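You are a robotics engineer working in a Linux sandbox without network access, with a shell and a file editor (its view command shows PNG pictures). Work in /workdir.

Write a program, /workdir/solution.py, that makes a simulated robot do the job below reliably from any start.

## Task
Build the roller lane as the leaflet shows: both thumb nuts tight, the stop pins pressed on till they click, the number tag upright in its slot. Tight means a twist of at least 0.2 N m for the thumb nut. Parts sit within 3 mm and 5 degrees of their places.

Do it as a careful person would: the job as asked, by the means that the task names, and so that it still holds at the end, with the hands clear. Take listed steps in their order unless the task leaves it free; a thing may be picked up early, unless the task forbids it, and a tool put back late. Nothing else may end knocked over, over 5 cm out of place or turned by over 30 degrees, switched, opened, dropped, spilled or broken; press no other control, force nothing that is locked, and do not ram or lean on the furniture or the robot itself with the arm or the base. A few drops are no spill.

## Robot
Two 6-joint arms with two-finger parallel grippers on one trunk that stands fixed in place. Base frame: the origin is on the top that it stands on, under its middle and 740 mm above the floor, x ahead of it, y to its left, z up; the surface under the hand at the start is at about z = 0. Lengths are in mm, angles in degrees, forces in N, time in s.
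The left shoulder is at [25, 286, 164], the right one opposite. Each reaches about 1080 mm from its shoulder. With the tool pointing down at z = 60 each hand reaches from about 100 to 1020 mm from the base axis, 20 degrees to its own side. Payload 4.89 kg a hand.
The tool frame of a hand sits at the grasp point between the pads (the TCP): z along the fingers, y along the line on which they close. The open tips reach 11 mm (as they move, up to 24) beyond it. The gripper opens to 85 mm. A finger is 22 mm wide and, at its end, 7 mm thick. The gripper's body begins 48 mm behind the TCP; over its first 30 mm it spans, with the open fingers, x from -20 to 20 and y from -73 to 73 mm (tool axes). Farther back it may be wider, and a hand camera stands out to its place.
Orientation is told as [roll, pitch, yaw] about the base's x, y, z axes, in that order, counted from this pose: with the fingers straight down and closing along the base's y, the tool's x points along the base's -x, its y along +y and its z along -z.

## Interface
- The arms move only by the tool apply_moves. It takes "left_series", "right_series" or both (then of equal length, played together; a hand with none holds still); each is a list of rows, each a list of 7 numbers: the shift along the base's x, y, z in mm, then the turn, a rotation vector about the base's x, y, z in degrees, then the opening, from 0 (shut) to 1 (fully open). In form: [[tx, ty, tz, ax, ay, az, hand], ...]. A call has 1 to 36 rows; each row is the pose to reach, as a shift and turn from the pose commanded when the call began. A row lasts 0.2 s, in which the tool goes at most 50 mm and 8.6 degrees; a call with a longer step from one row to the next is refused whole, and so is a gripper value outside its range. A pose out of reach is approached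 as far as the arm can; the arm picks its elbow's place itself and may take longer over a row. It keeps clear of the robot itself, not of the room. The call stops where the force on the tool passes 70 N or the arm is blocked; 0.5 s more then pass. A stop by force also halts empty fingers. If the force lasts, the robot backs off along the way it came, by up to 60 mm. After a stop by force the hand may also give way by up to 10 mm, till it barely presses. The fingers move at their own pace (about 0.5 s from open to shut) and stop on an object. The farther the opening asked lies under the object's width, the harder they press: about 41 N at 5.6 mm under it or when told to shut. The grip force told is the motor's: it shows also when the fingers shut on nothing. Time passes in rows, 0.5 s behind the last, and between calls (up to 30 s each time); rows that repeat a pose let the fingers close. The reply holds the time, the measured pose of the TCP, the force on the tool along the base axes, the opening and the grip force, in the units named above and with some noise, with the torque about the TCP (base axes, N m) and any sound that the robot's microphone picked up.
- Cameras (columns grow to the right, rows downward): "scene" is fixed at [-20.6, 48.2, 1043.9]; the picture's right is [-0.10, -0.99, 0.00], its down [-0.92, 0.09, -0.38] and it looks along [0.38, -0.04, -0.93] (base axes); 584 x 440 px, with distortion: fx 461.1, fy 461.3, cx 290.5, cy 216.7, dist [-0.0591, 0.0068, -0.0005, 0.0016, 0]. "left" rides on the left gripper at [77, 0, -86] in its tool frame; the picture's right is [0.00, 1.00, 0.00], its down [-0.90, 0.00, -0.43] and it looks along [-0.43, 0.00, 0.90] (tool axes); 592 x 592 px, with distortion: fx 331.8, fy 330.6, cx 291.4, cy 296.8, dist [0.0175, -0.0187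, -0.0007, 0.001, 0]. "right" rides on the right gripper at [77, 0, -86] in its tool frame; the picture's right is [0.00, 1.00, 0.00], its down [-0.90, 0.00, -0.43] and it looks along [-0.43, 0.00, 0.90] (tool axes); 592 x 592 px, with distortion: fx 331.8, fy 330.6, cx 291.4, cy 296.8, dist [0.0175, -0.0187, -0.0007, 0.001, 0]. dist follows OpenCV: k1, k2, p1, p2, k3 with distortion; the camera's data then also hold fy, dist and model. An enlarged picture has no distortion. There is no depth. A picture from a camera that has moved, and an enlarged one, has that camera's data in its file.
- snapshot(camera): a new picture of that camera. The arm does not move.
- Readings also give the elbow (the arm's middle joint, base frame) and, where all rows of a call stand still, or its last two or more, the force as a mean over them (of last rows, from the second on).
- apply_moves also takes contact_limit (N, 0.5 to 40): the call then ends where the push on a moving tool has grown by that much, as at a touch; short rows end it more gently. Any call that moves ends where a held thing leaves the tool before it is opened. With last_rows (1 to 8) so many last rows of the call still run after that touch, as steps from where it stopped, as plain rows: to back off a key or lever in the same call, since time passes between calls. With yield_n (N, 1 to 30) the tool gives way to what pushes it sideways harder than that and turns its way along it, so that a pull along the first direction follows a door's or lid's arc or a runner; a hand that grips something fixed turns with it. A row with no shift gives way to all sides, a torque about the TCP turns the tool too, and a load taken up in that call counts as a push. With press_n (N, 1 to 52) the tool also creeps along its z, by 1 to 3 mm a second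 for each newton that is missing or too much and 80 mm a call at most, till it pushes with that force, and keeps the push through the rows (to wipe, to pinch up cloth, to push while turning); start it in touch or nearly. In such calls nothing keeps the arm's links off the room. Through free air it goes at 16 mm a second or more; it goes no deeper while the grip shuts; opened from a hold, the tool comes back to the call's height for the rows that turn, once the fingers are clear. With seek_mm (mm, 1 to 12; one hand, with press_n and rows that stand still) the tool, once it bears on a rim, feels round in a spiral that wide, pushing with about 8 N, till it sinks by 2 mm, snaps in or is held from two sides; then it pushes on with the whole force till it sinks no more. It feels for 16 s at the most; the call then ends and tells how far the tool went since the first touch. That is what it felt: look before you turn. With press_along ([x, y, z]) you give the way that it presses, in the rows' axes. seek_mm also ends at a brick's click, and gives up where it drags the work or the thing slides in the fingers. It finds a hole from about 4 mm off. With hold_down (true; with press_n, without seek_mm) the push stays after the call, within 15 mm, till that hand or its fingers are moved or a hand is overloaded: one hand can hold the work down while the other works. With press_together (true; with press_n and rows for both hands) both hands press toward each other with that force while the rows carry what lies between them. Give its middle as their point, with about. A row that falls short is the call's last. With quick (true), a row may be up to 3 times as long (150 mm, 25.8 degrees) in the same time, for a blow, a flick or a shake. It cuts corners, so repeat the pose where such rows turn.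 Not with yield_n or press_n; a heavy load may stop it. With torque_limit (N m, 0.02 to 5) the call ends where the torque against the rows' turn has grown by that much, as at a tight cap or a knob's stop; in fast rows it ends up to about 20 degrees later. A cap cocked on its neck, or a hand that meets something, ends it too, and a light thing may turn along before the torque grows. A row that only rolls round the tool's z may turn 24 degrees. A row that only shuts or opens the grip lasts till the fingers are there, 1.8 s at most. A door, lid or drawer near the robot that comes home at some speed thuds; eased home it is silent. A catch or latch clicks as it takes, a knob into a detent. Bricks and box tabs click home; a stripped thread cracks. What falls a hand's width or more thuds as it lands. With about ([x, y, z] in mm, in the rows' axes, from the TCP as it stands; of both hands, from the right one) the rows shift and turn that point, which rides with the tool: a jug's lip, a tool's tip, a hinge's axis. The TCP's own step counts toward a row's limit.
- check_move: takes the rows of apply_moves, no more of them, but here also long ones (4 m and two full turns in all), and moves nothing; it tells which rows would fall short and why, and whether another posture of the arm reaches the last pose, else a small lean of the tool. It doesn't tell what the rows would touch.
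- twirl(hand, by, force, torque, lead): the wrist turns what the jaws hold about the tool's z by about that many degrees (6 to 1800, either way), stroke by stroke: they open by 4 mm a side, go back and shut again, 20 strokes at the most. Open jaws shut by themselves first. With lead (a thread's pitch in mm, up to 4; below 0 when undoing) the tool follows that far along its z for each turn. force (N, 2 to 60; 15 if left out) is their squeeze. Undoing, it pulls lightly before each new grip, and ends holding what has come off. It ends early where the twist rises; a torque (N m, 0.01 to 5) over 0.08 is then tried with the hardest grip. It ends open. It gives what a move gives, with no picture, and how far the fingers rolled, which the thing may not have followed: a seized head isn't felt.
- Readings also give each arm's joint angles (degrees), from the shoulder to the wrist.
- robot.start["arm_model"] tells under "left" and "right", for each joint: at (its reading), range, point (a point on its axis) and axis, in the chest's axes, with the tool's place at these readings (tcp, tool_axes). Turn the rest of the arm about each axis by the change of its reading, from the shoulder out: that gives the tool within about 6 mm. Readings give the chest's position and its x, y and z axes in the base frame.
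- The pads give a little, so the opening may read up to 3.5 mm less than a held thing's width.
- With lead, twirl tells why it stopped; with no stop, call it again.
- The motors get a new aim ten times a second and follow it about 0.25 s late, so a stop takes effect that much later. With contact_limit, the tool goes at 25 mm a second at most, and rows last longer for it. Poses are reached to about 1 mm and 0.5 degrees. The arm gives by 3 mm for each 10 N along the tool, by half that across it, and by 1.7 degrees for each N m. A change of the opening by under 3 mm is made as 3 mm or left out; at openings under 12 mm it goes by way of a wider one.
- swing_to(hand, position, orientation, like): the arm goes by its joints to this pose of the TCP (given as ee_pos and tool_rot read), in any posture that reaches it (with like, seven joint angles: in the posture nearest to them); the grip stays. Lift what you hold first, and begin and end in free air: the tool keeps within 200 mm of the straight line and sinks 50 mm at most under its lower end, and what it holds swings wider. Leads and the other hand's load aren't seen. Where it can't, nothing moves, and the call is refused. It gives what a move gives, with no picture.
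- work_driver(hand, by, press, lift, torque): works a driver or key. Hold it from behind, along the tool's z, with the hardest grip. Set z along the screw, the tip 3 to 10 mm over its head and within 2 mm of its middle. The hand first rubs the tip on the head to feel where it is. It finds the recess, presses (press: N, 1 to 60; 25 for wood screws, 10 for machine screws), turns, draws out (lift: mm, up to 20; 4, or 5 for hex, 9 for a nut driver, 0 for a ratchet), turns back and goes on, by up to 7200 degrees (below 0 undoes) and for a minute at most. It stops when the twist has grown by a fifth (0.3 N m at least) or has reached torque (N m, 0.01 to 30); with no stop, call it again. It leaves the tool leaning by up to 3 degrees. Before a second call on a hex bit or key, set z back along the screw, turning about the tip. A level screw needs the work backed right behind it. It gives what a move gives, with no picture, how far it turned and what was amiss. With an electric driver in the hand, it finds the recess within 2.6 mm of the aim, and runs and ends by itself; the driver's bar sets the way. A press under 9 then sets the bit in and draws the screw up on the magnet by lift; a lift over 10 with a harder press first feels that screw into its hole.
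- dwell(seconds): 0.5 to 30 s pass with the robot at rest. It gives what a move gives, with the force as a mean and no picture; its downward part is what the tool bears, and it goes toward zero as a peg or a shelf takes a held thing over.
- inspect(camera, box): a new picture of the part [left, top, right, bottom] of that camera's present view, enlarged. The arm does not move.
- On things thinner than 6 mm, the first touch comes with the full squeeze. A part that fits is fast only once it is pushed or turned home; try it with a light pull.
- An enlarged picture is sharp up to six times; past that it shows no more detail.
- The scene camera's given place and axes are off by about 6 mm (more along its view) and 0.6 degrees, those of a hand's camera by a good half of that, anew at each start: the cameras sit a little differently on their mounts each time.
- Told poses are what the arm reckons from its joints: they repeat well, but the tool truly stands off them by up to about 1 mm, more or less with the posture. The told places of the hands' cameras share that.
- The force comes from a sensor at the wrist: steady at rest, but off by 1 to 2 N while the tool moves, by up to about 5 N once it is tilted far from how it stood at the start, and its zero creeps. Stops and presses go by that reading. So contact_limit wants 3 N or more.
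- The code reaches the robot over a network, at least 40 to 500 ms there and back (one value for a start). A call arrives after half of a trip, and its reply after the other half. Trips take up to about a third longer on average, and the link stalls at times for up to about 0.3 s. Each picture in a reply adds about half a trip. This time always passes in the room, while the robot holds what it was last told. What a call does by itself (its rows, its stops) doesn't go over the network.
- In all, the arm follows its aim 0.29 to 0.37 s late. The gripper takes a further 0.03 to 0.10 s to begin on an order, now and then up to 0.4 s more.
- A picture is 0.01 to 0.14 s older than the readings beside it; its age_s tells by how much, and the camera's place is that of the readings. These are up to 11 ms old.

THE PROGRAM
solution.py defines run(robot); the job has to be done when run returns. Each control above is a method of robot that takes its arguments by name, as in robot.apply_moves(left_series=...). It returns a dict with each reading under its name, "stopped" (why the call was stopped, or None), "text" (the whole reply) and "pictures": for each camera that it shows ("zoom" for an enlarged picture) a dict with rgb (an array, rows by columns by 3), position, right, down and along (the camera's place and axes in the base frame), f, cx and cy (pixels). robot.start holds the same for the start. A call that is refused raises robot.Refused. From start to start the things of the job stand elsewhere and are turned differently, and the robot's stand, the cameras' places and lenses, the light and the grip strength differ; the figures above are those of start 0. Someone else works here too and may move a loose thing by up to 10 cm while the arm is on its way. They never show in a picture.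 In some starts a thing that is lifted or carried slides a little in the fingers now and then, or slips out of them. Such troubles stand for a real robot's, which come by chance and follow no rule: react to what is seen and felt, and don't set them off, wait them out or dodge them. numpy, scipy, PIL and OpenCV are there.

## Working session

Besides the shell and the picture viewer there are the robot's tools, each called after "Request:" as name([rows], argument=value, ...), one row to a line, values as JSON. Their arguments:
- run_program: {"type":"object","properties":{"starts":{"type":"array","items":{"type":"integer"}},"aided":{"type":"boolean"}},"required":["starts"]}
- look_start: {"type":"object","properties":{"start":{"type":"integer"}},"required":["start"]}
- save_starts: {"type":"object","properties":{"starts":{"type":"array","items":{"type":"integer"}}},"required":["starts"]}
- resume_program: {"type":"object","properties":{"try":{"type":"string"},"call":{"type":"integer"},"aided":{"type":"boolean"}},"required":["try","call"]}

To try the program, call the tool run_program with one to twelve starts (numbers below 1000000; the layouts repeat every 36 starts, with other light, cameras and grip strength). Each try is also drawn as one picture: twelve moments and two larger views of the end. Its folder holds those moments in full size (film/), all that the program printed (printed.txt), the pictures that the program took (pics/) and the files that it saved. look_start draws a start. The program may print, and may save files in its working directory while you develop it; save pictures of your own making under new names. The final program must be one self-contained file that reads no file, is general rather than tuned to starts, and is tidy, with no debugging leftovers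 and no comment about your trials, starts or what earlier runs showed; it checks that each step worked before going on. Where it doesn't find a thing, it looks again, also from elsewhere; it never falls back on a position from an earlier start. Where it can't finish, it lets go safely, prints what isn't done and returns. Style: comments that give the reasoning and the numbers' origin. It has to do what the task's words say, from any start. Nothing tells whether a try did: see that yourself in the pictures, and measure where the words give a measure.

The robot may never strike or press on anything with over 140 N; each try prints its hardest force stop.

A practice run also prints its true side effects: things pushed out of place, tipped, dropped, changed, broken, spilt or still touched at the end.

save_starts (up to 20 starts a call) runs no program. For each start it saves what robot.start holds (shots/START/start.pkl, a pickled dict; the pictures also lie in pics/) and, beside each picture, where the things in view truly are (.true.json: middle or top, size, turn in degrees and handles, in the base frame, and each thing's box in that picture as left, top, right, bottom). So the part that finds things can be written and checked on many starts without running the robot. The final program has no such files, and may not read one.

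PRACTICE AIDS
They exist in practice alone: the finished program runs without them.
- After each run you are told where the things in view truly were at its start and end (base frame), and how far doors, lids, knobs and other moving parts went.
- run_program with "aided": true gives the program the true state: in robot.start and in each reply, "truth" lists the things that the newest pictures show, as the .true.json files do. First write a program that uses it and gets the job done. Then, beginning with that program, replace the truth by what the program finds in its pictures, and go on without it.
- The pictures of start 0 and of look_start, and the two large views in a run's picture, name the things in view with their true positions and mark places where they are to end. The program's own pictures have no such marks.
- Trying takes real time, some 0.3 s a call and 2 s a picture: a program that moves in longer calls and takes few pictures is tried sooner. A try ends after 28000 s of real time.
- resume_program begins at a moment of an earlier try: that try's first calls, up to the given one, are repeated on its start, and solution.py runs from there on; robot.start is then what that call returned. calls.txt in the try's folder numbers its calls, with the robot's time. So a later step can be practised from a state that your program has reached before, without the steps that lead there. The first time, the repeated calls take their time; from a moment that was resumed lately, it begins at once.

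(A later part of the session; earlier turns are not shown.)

```bash
cd /workdir && cat src/i_find.py
```

```text
# ----------------------------------------------------------------------------------------------
# Finding a thing again that has fallen or been moved, however it lies now.
# ----------------------------------------------------------------------------------------------

NEARBY = 130  # mm; someone may move a thing by 100
STEP = 3.0  # mm between the places that are tried
SLOPES = np.linspace(-0.3, 0.3, 21)  # along a thing that has one end up on something
# A pose's merit is the share of the edges that fit, and up to 0.3 more if the colour ends at the
# outline or the pose is one of the thing's seats. Other things' edges and colours can give 0.5.
SURE, LIKELY = 0.62, 0.5


def relief(things, points):
    """The height of the table, or of what stands on it, at these points of the table."""
    top, levels = np.zeros(len(points)), np.arange(1, 80, 2)
    for thing in things:
        near = norm(points[:, :2] - thing.middle[:2]) < norm(thing.shape.high - thing.shape.low) / 2
        columns = apply(inv(thing.at), (points[near, None] + levels[:, None] * EZ).reshape(-1, 3))
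        inside = thing.shape.distance(columns).reshape(-1, len(levels)) < 0
        top[near] = np.maximum(top[near], ((levels + 1) * inside).max(1))
    return top


def landings(views, kind, rest, middles, ground, count):
    """Let the thing come down on the ground at all these places, turned every way. Returns the poses
    at which its colour and its edges show best."""
    shape = kind.shape
    centred = pose(-rest[:3, :3] @ shape.middle, rest[:3, :3])
    half = np.array([shape.extent(axis) for axis in rest[:3, :3]]) / 2
    # Its underside, as the lowest point inside it over each of three rows of stations.
    columns = half * np.stack(np.meshgrid((-0.6, 0, 0.6), np.linspace(-0.95, 0.95, int(half[1] / 4) + 3),
                                          np.linspace(-1, 1, 21), indexing="ij"), -1)
    inside = shape.distance(apply(inv(centred), columns.reshape(-1, 3))).reshape(columns.shape[:3]) < 0.1
    stations, underside = columns[:, :, 0] * (1, 1, 0), np.where(inside, columns[..., 2], np.inf).min(-1)
    core = half * [(x, y, 0.3) for x in (-0.5, 0.5) for y in (-0.6, -0.2, 0.2, 0.6)]
    upright = kind.round and abs(rest[2, 2]) > 0.9
    found = []
    for yaw in [0] if upright else np.arange(0, 360 if kind.round else 180, np.degrees(1.3 * STEP / half.max())):
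        Q = rot((0, 0, yaw))
        needed = (ground(middles[:, None, None] + stations @ Q.T) - underside).max(1)
        heights = np.array([(needed - slope * stations[0, :, 1]).max(1) + 3 * abs(slope) for slope in SLOPES])
        slopes = SLOPES[heights.argmin(0)]
        places = middles + heights.min(0)[:, None] * EZ

        def laid(points):
            return places[:, None] + points @ Q.T + (slopes[:, None] * points[:, 1])[..., None] * EZ

        inner, seen = sum(view.lookup((kind.colour,), laid(core)).sum(2) for view in views)
        colour = inner / np.maximum(seen, 1.5 * len(core))
        keep = np.flatnonzero(colour > 0.35)
        if len(keep) == 0:
            continue
        places, slopes, edges = places[keep], slopes[keep], np.zeros(len(keep))
        for view in views:
            T = pose(np.median(places, 0), Q) @ centred
            points, _, normals = view.own_edges(shape, T)
            every = len(points) // 60 + 1
            strength = view.edge_strength(view.project(laid(apply(centred, points[::every]))), normals[None, ::every], 2)
            edges += (strength / (strength + 2 * EDGE)).mean(1)
        score = edges * np.minimum(colour[keep], 0.8)
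        found += [(score[k], pose(places[k], Q @ rot((np.degrees(np.arctan(slopes[k])), 0, 0))) @ centred)
                  for k in np.argsort(-score)[:20]]
    best = []
    for _, T in sorted(found, key=lambda landing: -landing[0]):
        if len(best) < count and not any(same_place(kind, T, other, 7) for other in best):
            best.append(T)
    return best


def same_place(kind, A, B, within):
    """Whether both ends of a thing lie that near at two poses, whichever end is which."""
    ends = kind.shape.middle + np.outer(SIDES, (EZ if kind.round else EY) * (kind.shape.high - kind.shape.middle))
    a, b = apply(A, ends), apply(B, ends)
    return norm(a - b).max() < within or (not kind.round and norm(a - b[::-1]).max() < within)


class Finder(Eyes):
    def find(self, thing):
        """Look for a lost thing where it was last, and then all over the table."""
        bulky = thing.kind in (LANE, ROLLER_TRAY)
        best = (0, None) if bulky else self.examine(thing, thing.middle)
        for places, enough in zip(OVERVIEWS, (SURE, LIKELY)):
            if best[0] > enough:
                break
            views = self.overviews(places)
            if bulky:
                best = find_trough(views, thing.kind, thing.middle, 2 * NEARBY, self.others(thing))
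                continue
            for place in self.sightings(views, thing):
                if best[0] < SURE:
                    merit, T = self.examine(thing, place)
                    if merit > best[0] + 0.05:
                        best = merit, T
        if best[0] < LIKELY:
            raise Hopeless(f"the {thing.kind.name} isn't to be seen")
        self.take_note(thing, best[1])

    def others(self, thing):
        return [t for t in self.things if thing not in (t, t.carrier) and not t.lost]

    def sightings(self, views, thing):
        """Places worth a close look: patches of its colour, new ones first, and the frame and the tray."""
        kind, found = thing.kind, []
        for rest in kind.rests:
            size = np.round([kind.shape.extent(axis) for axis in rest[:3, :3]])
            for score, x, y, _ in itertools.islice(spot(views, kind.colour, size[:2], 0.7 * size[2], thing.middle, 900,
                                                        self.others(thing)), 8):
                place = np.array([x, y, 0])
                if self.room.table[cells(place)]:
                    found.append((score * (0.5 if self.room.heights[cells(place)] else 1), place))
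        places = []
        for _, place in sorted(found, key=lambda patch: -patch[0]):
            if len(places) < 3 and all(norm(place - other) > NEARBY / 2 for other in places):
                places.append(place)
        return places + [apply(t.at, (x, 0, 0)) for t in self.things for x in {LANE: (-110, 60), ROLLER_TRAY: (0,)}.get(t.kind, ())]

    def examine(self, thing, place):
        """Look at this place from three sides, with an arm that can: (merit, pose)."""
        target = place * (1, 1, 0) + 20 * EZ
        self.switch_to(max(self.arms, key=lambda arm: (len(self.around(arm, target, 260, 3)), arm is self.arm)))
        if not self.arm.calibrated:
            self.calibrate()
        views = [view.among_things(but=thing) for view in self.look_around(target, 260, 3)]
        return self.best_pose(views, thing, place) if len(views) > 1 else (0, None)

    def best_pose(self, views, thing, place):
        """(merit, pose) for the way the thing most likely lies near this place."""
        kind, shape, others = thing.kind, thing.shape, self.others(thing)
        steps = np.arange(-NEARBY - shape.high[1], NEARBY + shape.high[1], STEP)
        grid = place * (1, 1, 0) + np.stack(np.meshgrid(steps, steps, [0], indexing="ij"), -1)[:, :, 0]
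        heights = relief(others, grid.reshape(-1, 3)).reshape(grid.shape[:2])

        def ground(points):
            index = np.clip(((points - grid[0, 0]) / STEP + 0.5).astype(int), 0, len(steps) - 1)
            return heights[index[..., 0], index[..., 1]]

        middles = grid[norm(grid - place * (1, 1, 0)) < NEARBY]
        rests = kind.rests[:1] if kind is RAIL else kind.rests
        guesses = [T for rest in rests for T in landings(views, kind, rest, middles, ground, 4 + 4 // len(rests))]
        # The relief has no slots and holes, so these are tried by themselves, with the thing home or not.
        seats = [t.at @ seat for t in others for seat in seats_in(t.kind, kind)]
        guesses += [raised(T, height) for T in seats for height in np.arange(0, kind.entry, 14)
                    if norm(T[:2, 3] - place[:2]) < NEARBY]

        def plausible(T):
            sunk = np.any([t.shape.distance(apply(inv(t.at) @ T, shape.core)) < -0.5 for t in others], 0)
            return (sunk.mean() < 0.2 and coloured(views, kind, T)
                    and not any(same_place(kind, T, felt, 3) for felt in thing.not_at))

        best = (0, None)
        for T, quality in (self.refine(views, thing, T) for T in guesses if plausible(T)):
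            seated = any(same_place(kind, T, seat, 3) for seat in seats)
            merit = quality + 0.3 * max(contrast(views, kind.colour, shape, T), 0.5 * seated)
            if merit > best[0] and plausible(T):
                best = merit, T
        return (best[0], self.right_way_up(views, thing, best[1])) if best[0] else best

    def refine(self, views, thing, T):
        """Fit the thing's edges with all its motions free."""
        shape = thing.shape
        pitch = min(np.degrees(2 / max(shape.high - shape.middle)), 8)  # moves its ends by 2 mm
        roll = 0 if shape is ROLLER.shape else 8
        for spans in ((0, 0, 8, 3 * pitch, 2 * roll, 0), (3, 3, 2, pitch, roll, pitch)):
            T, _ = search(views, shape, T, spans, (1.5, 1.5, 2, pitch, 8, pitch / 2), level_at(thing, T))
        return fit(views, shape, T, (2, 2, 2, pitch, roll, pitch), (2, 1.5, 1, 0.7), level_at(thing, T))

    def right_way_up(self, views, thing, T):
        """A rail's outline is the same on its flank, and a tag's nearly so whichever edge is up.
        The holes and the number tell."""
        def mean(colour, points):
            total, seen = sum(view.lookup((colour,), points[None]).sum((1, 2)) for view in views)
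            return total / max(seen, 1)

        middle = pose(thing.shape.middle)
        if thing.kind is RAIL and mean(RAIL.colour, apply(T, [(0, y, 14) for y in (-92, 0, 92)])) > 0.6:
            return T @ middle @ turn(*ON_FLANK) @ inv(middle)
        if thing.kind is TAG and T[2, 2] < 0.9:
            number = [(2 * np.sign(T[2, 0]), y, z) for y in range(-12, 13, 2) for z in range(20, 33, 2)]
            turned = [T @ middle @ turn(x=angle) @ inv(middle) for angle in range(0, 360, 90)]
            return self.refine(views, thing, min(turned, key=lambda P: mean("light", apply(P, number))))[0]
        return T

    def take_note(self, thing, T):
        """Keep the pose that was found, less a tilt or a height over the table that is within its errors."""
        kind, shape = thing.kind, thing.shape
        if shape is ROLLER.shape:  # how it is rolled means nothing
            across = unit(np.cross(T[:3, 1], EZ))
            T = pose(T[:3, 3], np.c_[across, T[:3, 1], np.cross(across, T[:3, 1])])
        if kind.holds:  # its contents keep their ends
            T = min(T, T @ turn(z=180), key=lambda P: gap(P, thing.at)[1])
        if kind.round and abs(T[2, 2]) < 0.9:  # its own x lies level
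            T = T @ turn(z=np.degrees(np.arctan2(-T[2, 0], T[2, 1])))
        rest = kind.rest_of(T)
        tilt, middle = np.cross(T[:3, :3] @ rest[2, :3], EZ), apply(T, shape.middle)
        over_table = middle[2] - apply(rest, shape.middle)[2]
        if over_table < 3 or norm(tilt) * max(shape.high - shape.middle) < 1.5:
            T = pose(middle, rot(np.degrees(tilt))) @ pose(-middle) @ T
        self.shift_with_contents(thing, raised(T, -over_table) if over_table < 3 else T)
        thing.lost, thing.examined, thing.carrier = False, True, None
```

```bash
cd /workdir && cat src/a_geom.py src/b_parts.py
```

```text
import copy
import itertools
from dataclasses import dataclass

import cv2
import numpy as np
from scipy.spatial.transform import Rotation

# ----------------------------------------------------------------------------------------------
# Poses. A pose is a 4 x 4 matrix; lengths are in mm and angles in degrees throughout.
# ----------------------------------------------------------------------------------------------

EX, EY, EZ = np.eye(3)


class Trouble(Exception):
    """Something didn't work out; the message tells what was seen or felt."""


class Hopeless(Trouble):
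    """Trying again is of no use."""


def rot(vector):
    return Rotation.from_rotvec(np.radians(vector)).as_matrix()


def rotvec(matrix):
    return np.degrees(Rotation.from_matrix(matrix[:3, :3]).as_rotvec())


def pose(place=(0, 0, 0), axes=None):
    T = np.eye(4)
    T[:3, 3] = place
    if axes is not None:
        T[:3, :3] = axes
    return T


def shift(x=0.0, y=0.0, z=0.0):
    return pose((x, y, z))


def turn(x=0.0, y=0.0, z=0.0):
    return pose(axes=rot((x, y, z)))


def flat(x, y, z, yaw):
    return pose((x, y, z), rot((0, 0, yaw)))


def nudge(six):
    """A small motion given as three shifts and a rotation vector."""
    return pose(six[:3], rot(six[3:6]))


def inv(T):
    return pose(-T[:3, :3].T @ T[:3, 3], T[:3, :3].T)


def apply(T, points):
    return np.asarray(points, float) @ T[:3, :3].T + T[:3, 3]


def norm(v):
    return np.linalg.norm(v, axis=-1)


def unit(v):
    return v / np.maximum(norm(v), 1e-9)[..., None]


def yaw_of(T):
    return np.degrees(np.arctan2(T[1, 0], T[0, 0]))


def wrap(angle, period=360.0):
    return (angle + period / 2) % period - period / 2


def angle_between(a, b):
    return np.degrees(np.arccos(np.clip(np.dot(unit(a), unit(b)), -1, 1)))


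def gap(A, B):
    """How far two poses are apart: (mm, degrees)."""
    return norm(A[:3, 3] - B[:3, 3]), norm(rotvec(inv(A) @ B))


# ----------------------------------------------------------------------------------------------
# Shapes: the edges that a camera can see, and the solids that hide them or are in the way.
# ----------------------------------------------------------------------------------------------

class Shape:
    def __init__(self, spacing):
        self.spacing = spacing
        self.points = np.zeros((0, 3))
        self.tangents = np.zeros((0, 3))
        self.boxes = []  # (low corner, high corner)
        self.drums = []  # (axis number, middle, half length, radius)
        self.tubes = []  # drums whose two outlines are used as edges
        self.low, self.high = np.full(3, np.inf), np.full(3, -np.inf)  # a box around all solids

    def _add(self, points, tangents):
        self.points = np.vstack([self.points, points])
        self.tangents = np.vstack([self.tangents, np.broadcast_to(tangents, points.shape)])

    def _enclose(self, low, high):
        self.low, self.high = np.minimum(self.low, low), np.maximum(self.high, high)

    def _fractions(self, length, widest=np.inf):
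        count = max(2, round(length / min(self.spacing, widest)))
        return (np.arange(count)[:, None] + 0.5) / count

    def line(self, a, b, widest=np.inf):
        a, b = np.array(a, float), np.array(b, float)
        self._add(a + (b - a) * self._fractions(norm(b - a), widest), unit(b - a))

    def outline(self, corners):
        for a, b in zip(corners, corners[1:] + corners[:1]):
            self.line(a, b)

    def rectangle(self, x0, x1, y0, y1, z):
        self.outline([(x0, y0, z), (x1, y0, z), (x1, y1, z), (x0, y1, z)])

    def ring(self, middle, radius, axis=2, count=16):
        a = np.linspace(0, 2 * np.pi, count, endpoint=False)[:, None]
        u, v = np.eye(3)[(axis + 1) % 3], np.eye(3)[(axis + 2) % 3]
        self._add(np.array(middle) + radius * (np.cos(a) * u + np.sin(a) * v),
                  np.cos(a) * v - np.sin(a) * u)

    def box(self, x0, x1, y0, y1, z0, z1, edges=False):
        self.boxes.append((np.minimum((x0, y0, z0), (x1, y1, z1)).astype(float),
                           np.maximum((x0, y0, z0), (x1, y1, z1)).astype(float)))
        self._enclose(*self.boxes[-1])
        if edges:
            self.rectangle(x0, x1, y0, y1, z0)
            self.rectangle(x0, x1, y0, y1, z1)
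            for x, y in itertools.product((x0, x1), (y0, y1)):
                self.line((x, y, z0), (x, y, z1))

    def drum(self, middle, length, radius, axis=2, outlines=True):
        self.drums.append((axis, np.array(middle, float), length / 2, radius))
        half = np.where(np.arange(3) == axis, length / 2, radius)
        self._enclose(middle - half, middle + half)
        if outlines:
            self.tubes.append(self.drums[-1])

    @property
    def middle(self):
        return (self.low + self.high) / 2

    @property
    def core(self):
        """Points well inside the shape, in its upper half."""
        steps = itertools.product((-0.3, 0, 0.3), np.linspace(-0.3, 0.3, 7), (0, 0.15, 0.3))
        return self.middle + np.array(list(steps)) * (self.high - self.low)

    def lowest(self, up):
        """The height of the lowest point, with this direction upward."""
        return min([np.minimum(low * up, high * up).sum() for low, high in self.boxes]
                   + [middle @ up - half * abs(up[axis]) - radius * np.sqrt(max(1 - up[axis] ** 2, 0))
                      for axis, middle, half, radius in self.drums])

    def extent(self, direction):
        return -self.lowest(direction) - self.lowest(-direction)

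    def edges(self, eye):
        """Points and tangents of all edges, with the outlines of round bodies as seen from eye."""
        points, tangents = [self.points], [self.tangents]
        for axis, middle, half, radius in self.tubes:
            along = np.eye(3)[axis]
            out = (eye - middle) * (1 - along)
            if norm(out) > 2 * radius:
                c = radius / norm(out)
                steps = (self._fractions(2 * half, radius / 2) * 2 - 1) * half * along
                for side in (-1, 1):
                    rim = c * unit(out) + side * np.sqrt(1 - c * c) * np.cross(along, unit(out))
                    points.append(middle + radius * rim + steps)
                    tangents.append(np.broadcast_to(along, steps.shape))
        return np.vstack(points), np.vstack(tangents)

    def hides(self, points, eye, grow):
        """Which points a solid, grown by so much, hides from eye (all in this shape's axes)."""
        ray = eye - points
        ray = np.where(np.abs(ray) < 1e-9, 1e-9, ray)
        hidden = np.zeros(len(points), bool)
        for low, high in self.boxes:
            a, b = (low - grow - points) / ray, (high + grow - points) / ray
            enter, leave = np.minimum(a, b).max(1), np.maximum(a, b).min(1)
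            hidden |= np.maximum(enter, 0) < np.minimum(leave, 1)
        for axis, middle, half, radius in self.drums:
            p = points - middle
            a, b = (-half - grow - p[:, axis]) / ray[:, axis], (half + grow - p[:, axis]) / ray[:, axis]
            enter, leave = np.maximum(np.minimum(a, b), 0), np.minimum(np.maximum(a, b), 1)
            across = 1 - np.eye(3)[axis]
            p, r = p * across, ray * across
            nearest = np.clip(-(p * r).sum(1) / (r * r).sum(1), enter, leave)
            hidden |= (enter < leave) & (norm(p + nearest[:, None] * r) < radius + grow)
        return hidden

    def distance(self, points):
        """Distance of each point from the nearest solid; below zero inside one."""
        best = np.full(len(points), np.inf)
        for low, high in self.boxes:
            d = np.maximum(low - points, points - high)
            best = np.minimum(best, norm(np.maximum(d, 0)) + np.minimum(d.max(1), 0))
        for axis, middle, half, radius in self.drums:
            p = points - middle
            d = np.c_[np.abs(p[:, axis]) - half, norm(p * (1 - np.eye(3)[axis])) - radius]
            best = np.minimum(best, norm(np.maximum(d, 0)) + np.minimum(d.max(1), 0))
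        return best

# ----------------------------------------------------------------------------------------------
# The kit, as measured in close pictures. A part's own axes: z up as it sits in the lane, the
# fingers close along x, and y is its long side. The frame's: origin on the table midway between
# the studs, x from the deck toward the open end.
# ----------------------------------------------------------------------------------------------

NOTCHES = (-115, -69, -23, 23, 69, 115)
TRAY_SLOTS = (-105, -63, -21, 21, 63, 105)
SIDES = (-1, 1)


def trough_shape(first, last, notches, inner, floor, top):
    """A floor between two notched walls, as both the frame and the roller tray have."""
    s = Shape(7)
    ends = [first] + [x + e for x in notches for e in (-5.4, 5.4)] + [last]
    for g in SIDES:
        for a, b in zip(ends[::2], ends[1::2]):
            s.rectangle(a, b, g * inner, g * 71, top)
        s.box(first, last, g * inner, g * 71, 0, top)
        s.line((first, g * 71, 0), (last, g * 71, 0))
        s.line((last, g * 71, 0), (last, g * 71, top))
    s.rectangle(first, last, -inner, inner, floor)
    s.box(first, last, -inner, inner, 0, floor)
    return s


def frame_shape():
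    s = trough_shape(-140, 150, NOTCHES, 57, 7, 40)
    for g in SIDES:
        s.line((-205, g * 71, 0), (-140, g * 71, 0))
        for x, y, top, radius, tip in ((-92, 64, 49, 2.5, 1.3), (92, 64, 49, 2.5, 1.3),
                                       (0, 64, 66, 3, 2), (-158, 26, 56, 3, 1.8)):
            s.ring((x, g * y, top), tip, count=8)
            s.drum((x, g * y, (top + 30) / 2), top - 30, radius)
        s.line((g * 21, -29, 13), (g * 21, 29, 13))
        s.line((-194 + g * 4.5, -20, 30), (-194 + g * 4.5, 20, 30))
        s.line((-198, g * 20.75, 30), (-190, g * 20.75, 30), widest=1)  # the tag's slot has little play lengthwise
        s.box(g * 18, g * 21, -29, 29, 7, 13)
        s.line((-205, g * 71, 0), (-205, g * 71, 30))
    s.rectangle(-205, -140, -71, 71, 30)
    s.line((-205, -71, 0), (-205, 71, 0))
    s.box(-205, -140, -71, 71, 0, 30)
    return s


def reader_shape():
    s = Shape(3)
    s.box(-16.7, 16.7, -24.7, 24.7, 0.3, 13.7, edges=True)  # 34 x 50 x 14 with rounded edges
    return s


def roller_shape():
    s = Shape(4)
    s.drum((0, 0, 0), 106, 11, axis=1)
    s.drum((0, 0, 0), 110, 9, axis=1, outlines=False)
    for g in SIDES:
        s.drum((0, g * 62, 0), 14, 3, axis=1)
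        s.ring((0, g * 53, 0), 11, axis=1, count=24)
        s.ring((0, g * 55, 0), 9, axis=1, count=24)
        s.ring((0, g * 69, 0), 2.8, axis=1, count=8)
    return s


def holed_bar_shape(width, length, height, holes):
    s = Shape(length / 30)
    s.box(-width / 2, width / 2, -length / 2, length / 2, 0, height, edges=True)
    for y, radius in holes:
        s.ring((0, y, height), radius)
    return s


def tag_shape():
    s = Shape(3)
    s.box(-2, 2, -20, 20, 0.3, 35.7, edges=True)
    return s


def nut_shape():
    s = Shape(3)
    s.drum((0, 0, 2.5), 5, 6.8)
    s.drum((0, 0, 10.7), 11, 12.6)
    s.ring((0, 0, 5.2), 12.6, count=36)
    s.ring((0, 0, 16.3), 12.6, count=36)
    s.ring((0, 0, 17), 5.3)  # the brass bush
    s.ring((0, 0, 17), 3.3)
    s.ring((0, 0, 0), 6.8)
    s.ring((0, 0, 0), 3.3)
    return s


def pin_shape():
    s = Shape(2)
    s.drum((0, 0, 9.5), 19, 8)
    s.drum((0, 0, 20.5), 3, 4.5, outlines=False)
    s.ring((0, 0, 0), 8, count=24)
    s.ring((0, 0, 19), 8, count=24)
    s.ring((0, 0, 22), 4.5)
    return s


def tag_holder_shape():
    s = Shape(4)
    for g in SIDES:
        s.box(g * 4.5, g * 20, -30, 30, 0, 20, edges=True)
    return s


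FRAME, TRAY, TAG_HOLDER = frame_shape(), trough_shape(-125, 125, TRAY_SLOTS, 58, 6, 28), tag_holder_shape()


class Kind:
    """A kind of thing.

    colour, size: its look from above, at the height `level` over the table.
    tips, floor: in own axes, where the fingertips belong, and how low their corners may come.
    slack: how much wider than the thing the fingers open.
    others: second-best grips, each as (turned by, shifted along it by, raised by).
    entry: how far above its place it first meets the lane.
    falls: the other ways in which it can come to rest, as rotation vectors.
    holds: for a tray or holder, the height of the origin of what sits in it."""

    def __init__(self, name, shape, colour, size, level, tips=0, floor=0, slack=14, others=(), entry=0, falls=(),
                 holds=0):
        self.name, self.shape, self.colour, self.size, self.level = name, shape, colour, size, level
        self.tips, self.floor, self.slack, self.others, self.entry = tips, floor, slack, others, entry
        self.holds = holds
        self.round = size[0] == size[1]
        self.turns = np.arange(0, 360, 15 if self.round else 180)  # after these it is the same thing
        # Its poses on the table, the upright one first.
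        self.rests = [pose((0, 0, -shape.lowest(rot(v)[2])), rot(v)) for v in [(0, 0, 0), *falls]]

    def rest_of(self, T):
        """The way of resting that is nearest to this pose."""
        return max(self.rests, key=lambda rest: rest[2, :3] @ T[2, :3])


class Thing:
    def __init__(self, kind, at):
        self.kind, self.shape, self.at = kind, kind.shape, at
        self.placed = False
        self.loose = kind in (NUT, PIN)  # it has yet to be tightened or pressed on
        self.lost = False  # it isn't at `at` any more
        self.examined = False  # `at` is fresh from pictures from several sides
        self.not_at = []  # poses at which the fingers felt nothing
        self.carrier = None  # the tray, holder or frame that it sits in

    @property
    def middle(self):
        return apply(self.at, self.shape.middle)

    def covers(self, points, grow=0.0):
        """Whether points lie over the thing's footprint, grown by so much."""
        local = apply(inv(self.at), points * (1, 1, 0) + self.middle * EZ)
        return ((local > self.shape.low - grow) & (local < self.shape.high + grow)).all(-1)


ON_SIDE, ON_FLANK, ON_TOP = (90, 0, 0), (0, 90, 0), (180, 0, 0)
ON_BOSS = (42, 0, 0)  # a nut leaning on the rims of its boss and its body

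LANE = Kind("frame", FRAME, "solid", (355, 142), 20)
ROLLER_TRAY = Kind("roller tray", TRAY, "solid", (250, 142), 20, holds=23.5)
HOLDER = Kind("tag holder", TAG_HOLDER, "black", (40, 60), 12, holds=6)
# The reader is taken above the pocket's rim, and a roller with the fingers in the 20 mm gaps beside it.
READER = Kind("tag reader", reader_shape(), "orange", (34, 50), 10, tips=7, floor=7, others=[(90, 0, 0)], entry=6)
BRAKE = Kind("brake roller", roller_shape(), "black", (22, 110), 11, tips=-5.5, floor=-10, slack=7, entry=16)
ROLLER = Kind("lane roller", BRAKE.shape, "white", (22, 110), 11, tips=-5.5, floor=-10, slack=7, entry=16)
RAIL = Kind("guide rail", holed_bar_shape(14, 260, 14, ((-92, 3.3), (0, 3.7), (92, 3.3))), "blue", (14, 260), 9,
            tips=3.5, floor=3, slack=10, others=[(0, 0, 4), (0, 46, 0), (0, -46, 0), (0, 46, 4), (0, -46, 4)],
            entry=26, falls=[ON_FLANK])
NUT = Kind("thumb nut", nut_shape(), "black", (26, 26), 10, tips=5, floor=3, entry=12, falls=[ON_BOSS, ON_SIDE, ON_TOP])
BAR = Kind("stop bar", holed_bar_shape(22, 100, 12, ((-26, 3.7), (26, 3.7))), "red", (22, 100), 8,
           tips=3, floor=2.5, slack=9, others=[(0, 36, 0), (0, -36, 0)], entry=26, falls=[ON_FLANK])
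PIN = Kind("stop pin", pin_shape(), "yellow", (16, 16), 12, tips=6, floor=3, entry=14, falls=[ON_SIDE, ON_TOP])
TAG = Kind("number tag", tag_shape(), "solid", (4, 40), 20, tips=22, floor=17, entry=14, falls=[ON_FLANK])

# The leaflet's steps in order: what goes where, in the frame's axes. The brake roller takes the
# second notch from the stop end.
STEPS = ([(READER, shift(0, 0, 7)), (BRAKE, shift(NOTCHES[1], 0, 35))]
         + [(ROLLER, shift(x, 0, 35)) for x in NOTCHES if x != NOTCHES[1]]
         + [(RAIL, flat(0, g * 64, 40, 90)) for g in SIDES]
         + [(NUT, shift(0, g * 64, 54)) for g in SIDES]
         + [(BAR, shift(-158, 0, 30))]
         + [(PIN, shift(-158, g * 26, 42)) for g in SIDES]
         + [(TAG, shift(-194, 0, 16))])


def seats_in(carrier, kind):
    """The places in a frame, tray or holder that take this kind of thing."""
    if carrier is LANE:
        return [place for part, place in STEPS if part.shape is kind.shape]
    if carrier is ROLLER_TRAY and kind.shape is ROLLER.shape:
        return [shift(x, 0, carrier.holds) for x in TRAY_SLOTS]
    return [shift(0, 0, carrier.holds)] if (carrier, kind) == (HOLDER, TAG) else []
```

```bash
cd /workdir && cat src/k_job.py; cat dev/t25.py
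```

```text
# ----------------------------------------------------------------------------------------------
# The job.
# ----------------------------------------------------------------------------------------------

ATTEMPTS = 10  # moves for one part; standing up a nut that lies on its top takes two of them
TOUCH = 5.0  # N; the force reading is off by up to 2 N while the tool moves
SEATED = 3.0  # mm; a part that rests on a rim instead stands 6 mm or more proud
ON_STUD = 9.5  # mm; a nut takes the thread 7.5 mm over its seat, and the stud's tip is 12 mm over it
SLID = 9.0  # mm by which a tag may have slid down between the pads unseen; it is held by 14
THREAD = 1.0  # mm a turn (M6)
TIGHT, TIGHT_ENOUGH = 0.3, 0.24  # N m; 0.2 is asked for, and a weak grip slips at about 0.3
DOWNWARD = [0, 0, -1]


class Job(Finder):
    def __init__(self, robot):
        super().__init__(robot)
        self.planner = Planner(self.room)
        self.faults = []  # of parts that are in their places

    def choose(self, kind, place):
        """A plan for the step, with its arm ready. Changing arms costs some time, a first use more."""
        things = [t for t in self.things if t.kind is kind and not t.placed]
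        while True:
            arms = {arm: 0 if arm is self.arm else 1.5 if arm.calibrated else 3 for arm in self.arms}
            plan = self.planner.plan(things, self.frame.at @ place, arms)
            self.switch_to(plan.arm)
            if plan.arm.calibrated:
                return plan
            self.calibrate()

    def reach(self, T, height):
        """Bring the hand over this tool pose; one that it can't get over isn't planned again."""
        try:
            if gap(self.arm.at, raised(T, height))[0] > 30 or not self.arm.go(raised(T, height)):
                self.travel(self.arm, raised(T, height))
        except Trouble:
            if not self.arm.thing or self.holding():
                self.planner.barred.append((self.arm, T))
            raise

    def lower(self, T, first_touch, beyond):
        """Down till the hand touches something or is so far beyond this tool pose; returns how far
        above the pose it has stopped. It goes slowly from 10 mm before it can first touch, since
        the joints, which stick a little, take that long to fall in line."""
        arm = self.arm
        if arm.go(raised(T, first_touch + 10)):
            arm.go(raised(T, -beyond), step=2, contact_limit=TOUCH)
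        return arm.at[2, 3] - T[2, 3]

    def holding(self):
        width = self.arm.grip.width
        return max(width - 3.8, width / 3) < self.arm.opening < width + 2.8  # the pads give by up to 3.5 mm

    def pick(self, plan):
        arm, thing, grip, kind = plan.arm, plan.thing, plan.grip, plan.thing.kind
        lift = lift_for(kind, plan.start)
        arm.asked = grip.opening
        self.reach(plan.start @ grip.tool, lift)
        thing.at = plan.start
        self.locate(self.look(arm), thing)
        if np.hypot(*gap(plan.start, thing.at)) > 18:
            raise Trouble("it has been moved")
        T = thing.at @ grip.tool
        self.reach(T, lift)
        if self.lower(T, kind.shape.extent(thing.at[2, :3]), 0) > 2:
            self.planner.barred.append((arm, T))
            thing.lost = True
            arm.go(raised(arm.aim, lift))
            raise Trouble("the fingers didn't get down beside it")
        arm.set_opening(0)
        arm.thing, arm.grip, arm.held = thing, grip, inv(arm.at) @ thing.at
        arm.held[1, 3] -= apply(arm.held, thing.shape.middle)[1]  # the fingers centre it
        thing.carrier, thing.examined = None, False
        if not self.holding():
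            opening, thing.lost = arm.opening, True
            thing.not_at += [thing.at] * (opening < 1)
            self.let_go(lift)
            raise Trouble(f"the fingers shut to {opening:.0f} mm")
        self.draw_out(thing)
        arm.go(raised(arm.aim, lift), step=20)

    def draw_out(self, thing):
        """Take a thing out from under an arm's base. There is room to lift its near end by 7 mm; a
        roller's far end has to rise by 8 degrees more to pass over the tray's wall."""
        axis = apply(thing.at, thing.shape.middle + np.outer(np.linspace(-1, 1, 41), EY * thing.shape.high))
        for arm in self.arms:
            near = axis[norm((axis - arm.base)[:, :2]).argmin()]
            out = (near - arm.base) * (1, 1, 0)
            short = BASE_RADIUS + 4 + thing.shape.high[0] * norm(np.cross(unit(out), thing.at[:3, 1])) - norm(out)
            if short > 0:
                lifted = shift(*2 * unit(out) + 7 * EZ) @ self.arm.aim
                lean = np.cross(unit(out), EZ) * (8 if thing.shape is ROLLER.shape else 0)
                tilted = pose(near) @ turn(*lean) @ pose(-near) @ lifted
                for T in (lifted, tilted, shift(*short * unit(out)) @ tilted):
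                    self.arm.go(T, step=4)

    def let_go(self, lift):
        arm = self.arm
        arm.thing.at = arm.at @ arm.held
        arm.set_opening(arm.grip.opening)
        arm.thing = None
        arm.go(raised(arm.aim, lift), step=20)

    def hover(self, end):
        """Carry the held thing over this pose, and measure how it sits in the fingers now."""
        arm = self.arm
        self.reach(end @ inv(arm.held), lift_for(arm.thing.kind, end) + 15)
        if not self.holding():
            raise Trouble("it slipped out of the fingers")
        view = self.look(arm)
        if arm.grip.width > 6:  # a tag that is seen edge on shows too little to be measured
            self.in_hand(view, arm.thing)
        if gap(arm.held, inv(arm.grip.tool))[1] > 12:
            raise Trouble("it has swivelled in the fingers")
        return view

    def set_down(self, end):
        """Lay the held thing on the table. If it hangs askew, by 30 degrees say, the table levels it."""
        arm, thing = self.arm, self.arm.thing
        droop = thing.shape.high[1] / 2
        T, lift = end @ arm.grip.tool, lift_for(thing.kind, end) + droop
        self.reach(T, lift)
        self.lower(T, droop + 10, 5)
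        self.let_go(lift)
        thing.at = end

    def insert(self, place):
        """Lower the held part into its place in the frame, as far as it goes without force."""
        arm, kind = self.arm, self.arm.thing.kind
        seated = {NUT: ON_STUD, PIN: PIN.entry / 2, TAG: SLID}.get(kind, SEATED)
        unseen = SLID if kind is TAG else 0
        height = lift_for(kind, place) + 15
        # One picture gives both the part and its place, so the camera's errors mostly cancel. What
        # is left of them lies along the part's length, so further tries go a little to either side.
        for aside in (0, 0, 1, -1):
            self.locate_frame(self.hover(self.frame.at @ place))
            T = self.frame.at @ place @ shift(y=aside) @ inv(arm.held)
            self.reach(T, height)
            proud = self.lower(T, kind.entry + unseen, 4)
            if seated < proud < kind.entry + unseen + 2:  # on a rim, or on the tip of a stud or post
                arm.send([arm.aim] * 3, press_n=8, seek_mm=3, press_along=DOWNWARD)
                proud = arm.at[2, 3] - T[2, 3]
            if proud < seated and self.holding():
                return
            arm.go(raised(arm.aim, height - proud), step=20)
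        self.planner.barred.append((arm, T))
        raise Trouble(f"it stops {proud:.0f} mm above its place")

    def press_on(self):
        """Push the held pin down till it clicks; push fits take 24 N at the most."""
        arm = self.arm
        for force in (28, 40):
            arm.send([arm.aim] * 15, press_n=force, press_along=DOWNWARD)
            if "snap" in arm.heard or "click" in arm.heard:
                return
        # Without a click, only a light pull tells whether it is fast.
        if arm.go(raised(arm.aim, PIN.entry + 5), step=1, contact_limit=TOUCH):
            arm.go(raised(arm.aim, 25))
            raise Trouble("it doesn't click")

    def screw_on(self, stroke):
        """Run the held nut down, stroke by stroke, and tighten it. Returns the twist reached."""
        arm = self.arm
        first, axis = arm.aim, pose((arm.at @ arm.held)[:3, 3])
        turned, twist, at_seat, slips = 0.0, 0.0, False, 0

        def rolled(angle):
            return raised(axis @ turn(z=-angle) @ inv(axis) @ first, -THREAD * (turned + angle) / 360)

        while turned < 11 * 360 and slips < 4:  # the stud is good for 7.5 turns
            begin, zero = arm.at, arm.torque[2]
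            if at_seat:
                # The twist rises over some 20 degrees. A stop by torque would twist the nut back,
                # so it is read at rest, between small steps.
                arm.set_opening(0)
                for angle in np.arange(3, min(stroke, 60), 3):
                    arm.send([rolled(angle)] * 3)
                    twist = max(twist, arm.torque[2] - zero)
                    if twist > TIGHT:
                        break
                if twist > TIGHT_ENOUGH:
                    break
                at_seat = twist > 0.1
                slips += at_seat
            else:
                arm.send([arm.aim] + [rolled(angle) for angle in np.arange(7.5, stroke + 1, 7.5)], 0, torque_limit=0.1)
                at_seat = "torque" in arm.stopped
            if not self.holding():
                raise Trouble("it has come off the stud")
            turned += max(wrap(yaw_of(begin) - yaw_of(arm.at)), 10) * (twist < 0.1)
            arm.follow([arm.aim] + straight(arm.aim, rolled(0)), arm.grip.opening)
        return twist, turned / 360

    def put(self, place, stroke):
        """Fit the held part, let it go, and look whether it has stayed."""
        arm, thing, kind = self.arm, self.arm.thing, self.arm.thing.kind
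        arm.heard = ""
        self.insert(place)
        if kind is NUT:
            twist, turns = self.screw_on(stroke)
            if twist < 0.2:
                self.faults.append(f"a {kind.name} is only tightened to {twist:.2f} N m")
        elif kind is PIN:
            self.press_on()
        self.let_go(lift_for(kind, place) + 15)
        thing.at, thing.carrier, thing.loose = self.frame.at @ place, self.frame, False
        view = self.look(arm)
        self.locate_frame(view)
        # A picture from above doesn't show how deep a tag sits, so it is looked at from all sides.
        thing.lost = kind is TAG or not self.recognise(view, thing, thing.at, 5, 3) or not self.in_place(thing, place)

    def in_place(self, thing, place):
        """Whether a thing sits at this place in the frame, with a margin to the 3 mm and 5 degrees."""
        off = inv(self.frame.at @ place) @ thing.at
        tilt = angle_between(off[:3, 1], EY) if thing.shape is ROLLER.shape else angle_between(off[:3, 2], EZ)
        spin = 0 if thing.kind.round else abs(wrap(yaw_of(off), 180))
        return norm(off[:3, 3]) < 2.5 and abs(wrap(tilt, 180)) < 4 and spin < 4 and not thing.loose

    def regroup(self):
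        """After a mishap: find what isn't where it was, and empty the hand."""
        arm = self.arm
        if arm.thing and not self.holding():
            arm.thing.at, arm.thing.lost, arm.thing = arm.at @ arm.held, True, None
        for thing in self.things:
            if thing.lost:
                self.find(thing)
        if arm.thing:
            self.switch_to(arm)
            spots = self.planner.spots(arm, arm.thing, arm.grip, arm.thing.kind.rest_of(arm.at @ arm.held))
            if not spots:
                raise Trouble("there is no room to lay it down")
            self.set_down(spots[0][1])

    def step(self, kind, place):
        for _ in range(ATTEMPTS):
            try:
                self.regroup()
                for thing in self.things:
                    if thing.kind is kind and not thing.placed and self.in_place(thing, place):
                        thing.placed, thing.carrier = True, self.frame
                        return
                plan = self.choose(kind, place)
                end = inv(self.frame.at) @ plan.end
                self.pick(plan)
                if plan.final:
                    self.put(end, plan.stroke)
                else:
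                    self.set_down(plan.end)
            except Hopeless:
                raise
            except Trouble as trouble:
                print(f"{kind.name}: {trouble}")
        raise Trouble(f"the {kind.name} wouldn't go into its place")

    def withdraw(self):
        """Lay down what a hand still holds, and draw both arms back."""
        for thing in self.things:
            thing.lost = False
        for action in (self.regroup, *(lambda arm=arm: self.park(arm) for arm in self.arms)):
            try:
                action()
            except (Trouble, self.robot.Refused) as trouble:
                print(f"While withdrawing: {trouble}")


def run(robot):
    job, done = Job(robot), 0
    try:
        job.survey()
        for kind, place in STEPS:
            job.step(kind, place)
            done += 1
    except (Trouble, robot.Refused) as trouble:
        print(f"Stopped: {trouble}")
    job.withdraw()
    undone = job.faults + [f"{kind.name} not fitted" for kind, _ in STEPS[done:]]
    print("Not done: " + "; ".join(undone) if undone else "The lane is built.")
# offline replay of examinations: positives, and other kinds as negatives
exec(open('/workdir/dev/lib.py').read())
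neg=eval(sys.argv[2]) if len(sys.argv)>2 else []; only=sys.argv[3] if len(sys.argv)>3 else ''
for f in sorted(glob.glob('/workdir/runs/%s/log.pkl'%sys.argv[1])):
    run=f.split('/')[-2]; L=load_log(run); J=None
    for p in L:
        if 'exam' not in p: continue
        e=p['exam']; J=J or job_of(run,p['i'],L); set_state(J,p)
        for t,c in zip(J.things,e['carriers']): t.carrier=None if c is None else J.things[c]
        th=J.things[e['thing']]; P=L[p['i']-e['n']+1:p['i']+1]
        if only not in th.kind.name or p['i']>int(os.environ.get('MAXI',999)): continue
        V=[jview(J,x).among_things(but=th) for x in P]; t0=time.time()
        tr=[t for x in P for t in (x['truth'] or []) if t['name']==th.kind.name and all(norm(o.middle-t['centre'])>5 for o in J.things if o is not th)]
        q,T=J.best_pose(V,th,e['place']); out=''
        if q:
            J.take_note(th,T); out=f"{th.middle.round(1)} up {th.at[2,:3]} err {norm(th.middle-tr[0]['centre']) if tr else -1:.1f}"
        print(run,p['i'],th.kind.name,'q %.2f'%q,out,[(t['tilt'],t['yaw']) for t in tr[:1]],'%.0fs'%(time.time()-t0),end=' ')
        for k in neg:
            k=KINDS[k]; g=Thing(k,np.eye(4)); V=[jview(J,x).among_things(but=g) for x in P]; q,T=J.best_pose(V,g,e['place']); print('| no %s %.2f'%(k.name[-4:],q),end=' ')
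        print(flush=True)
```

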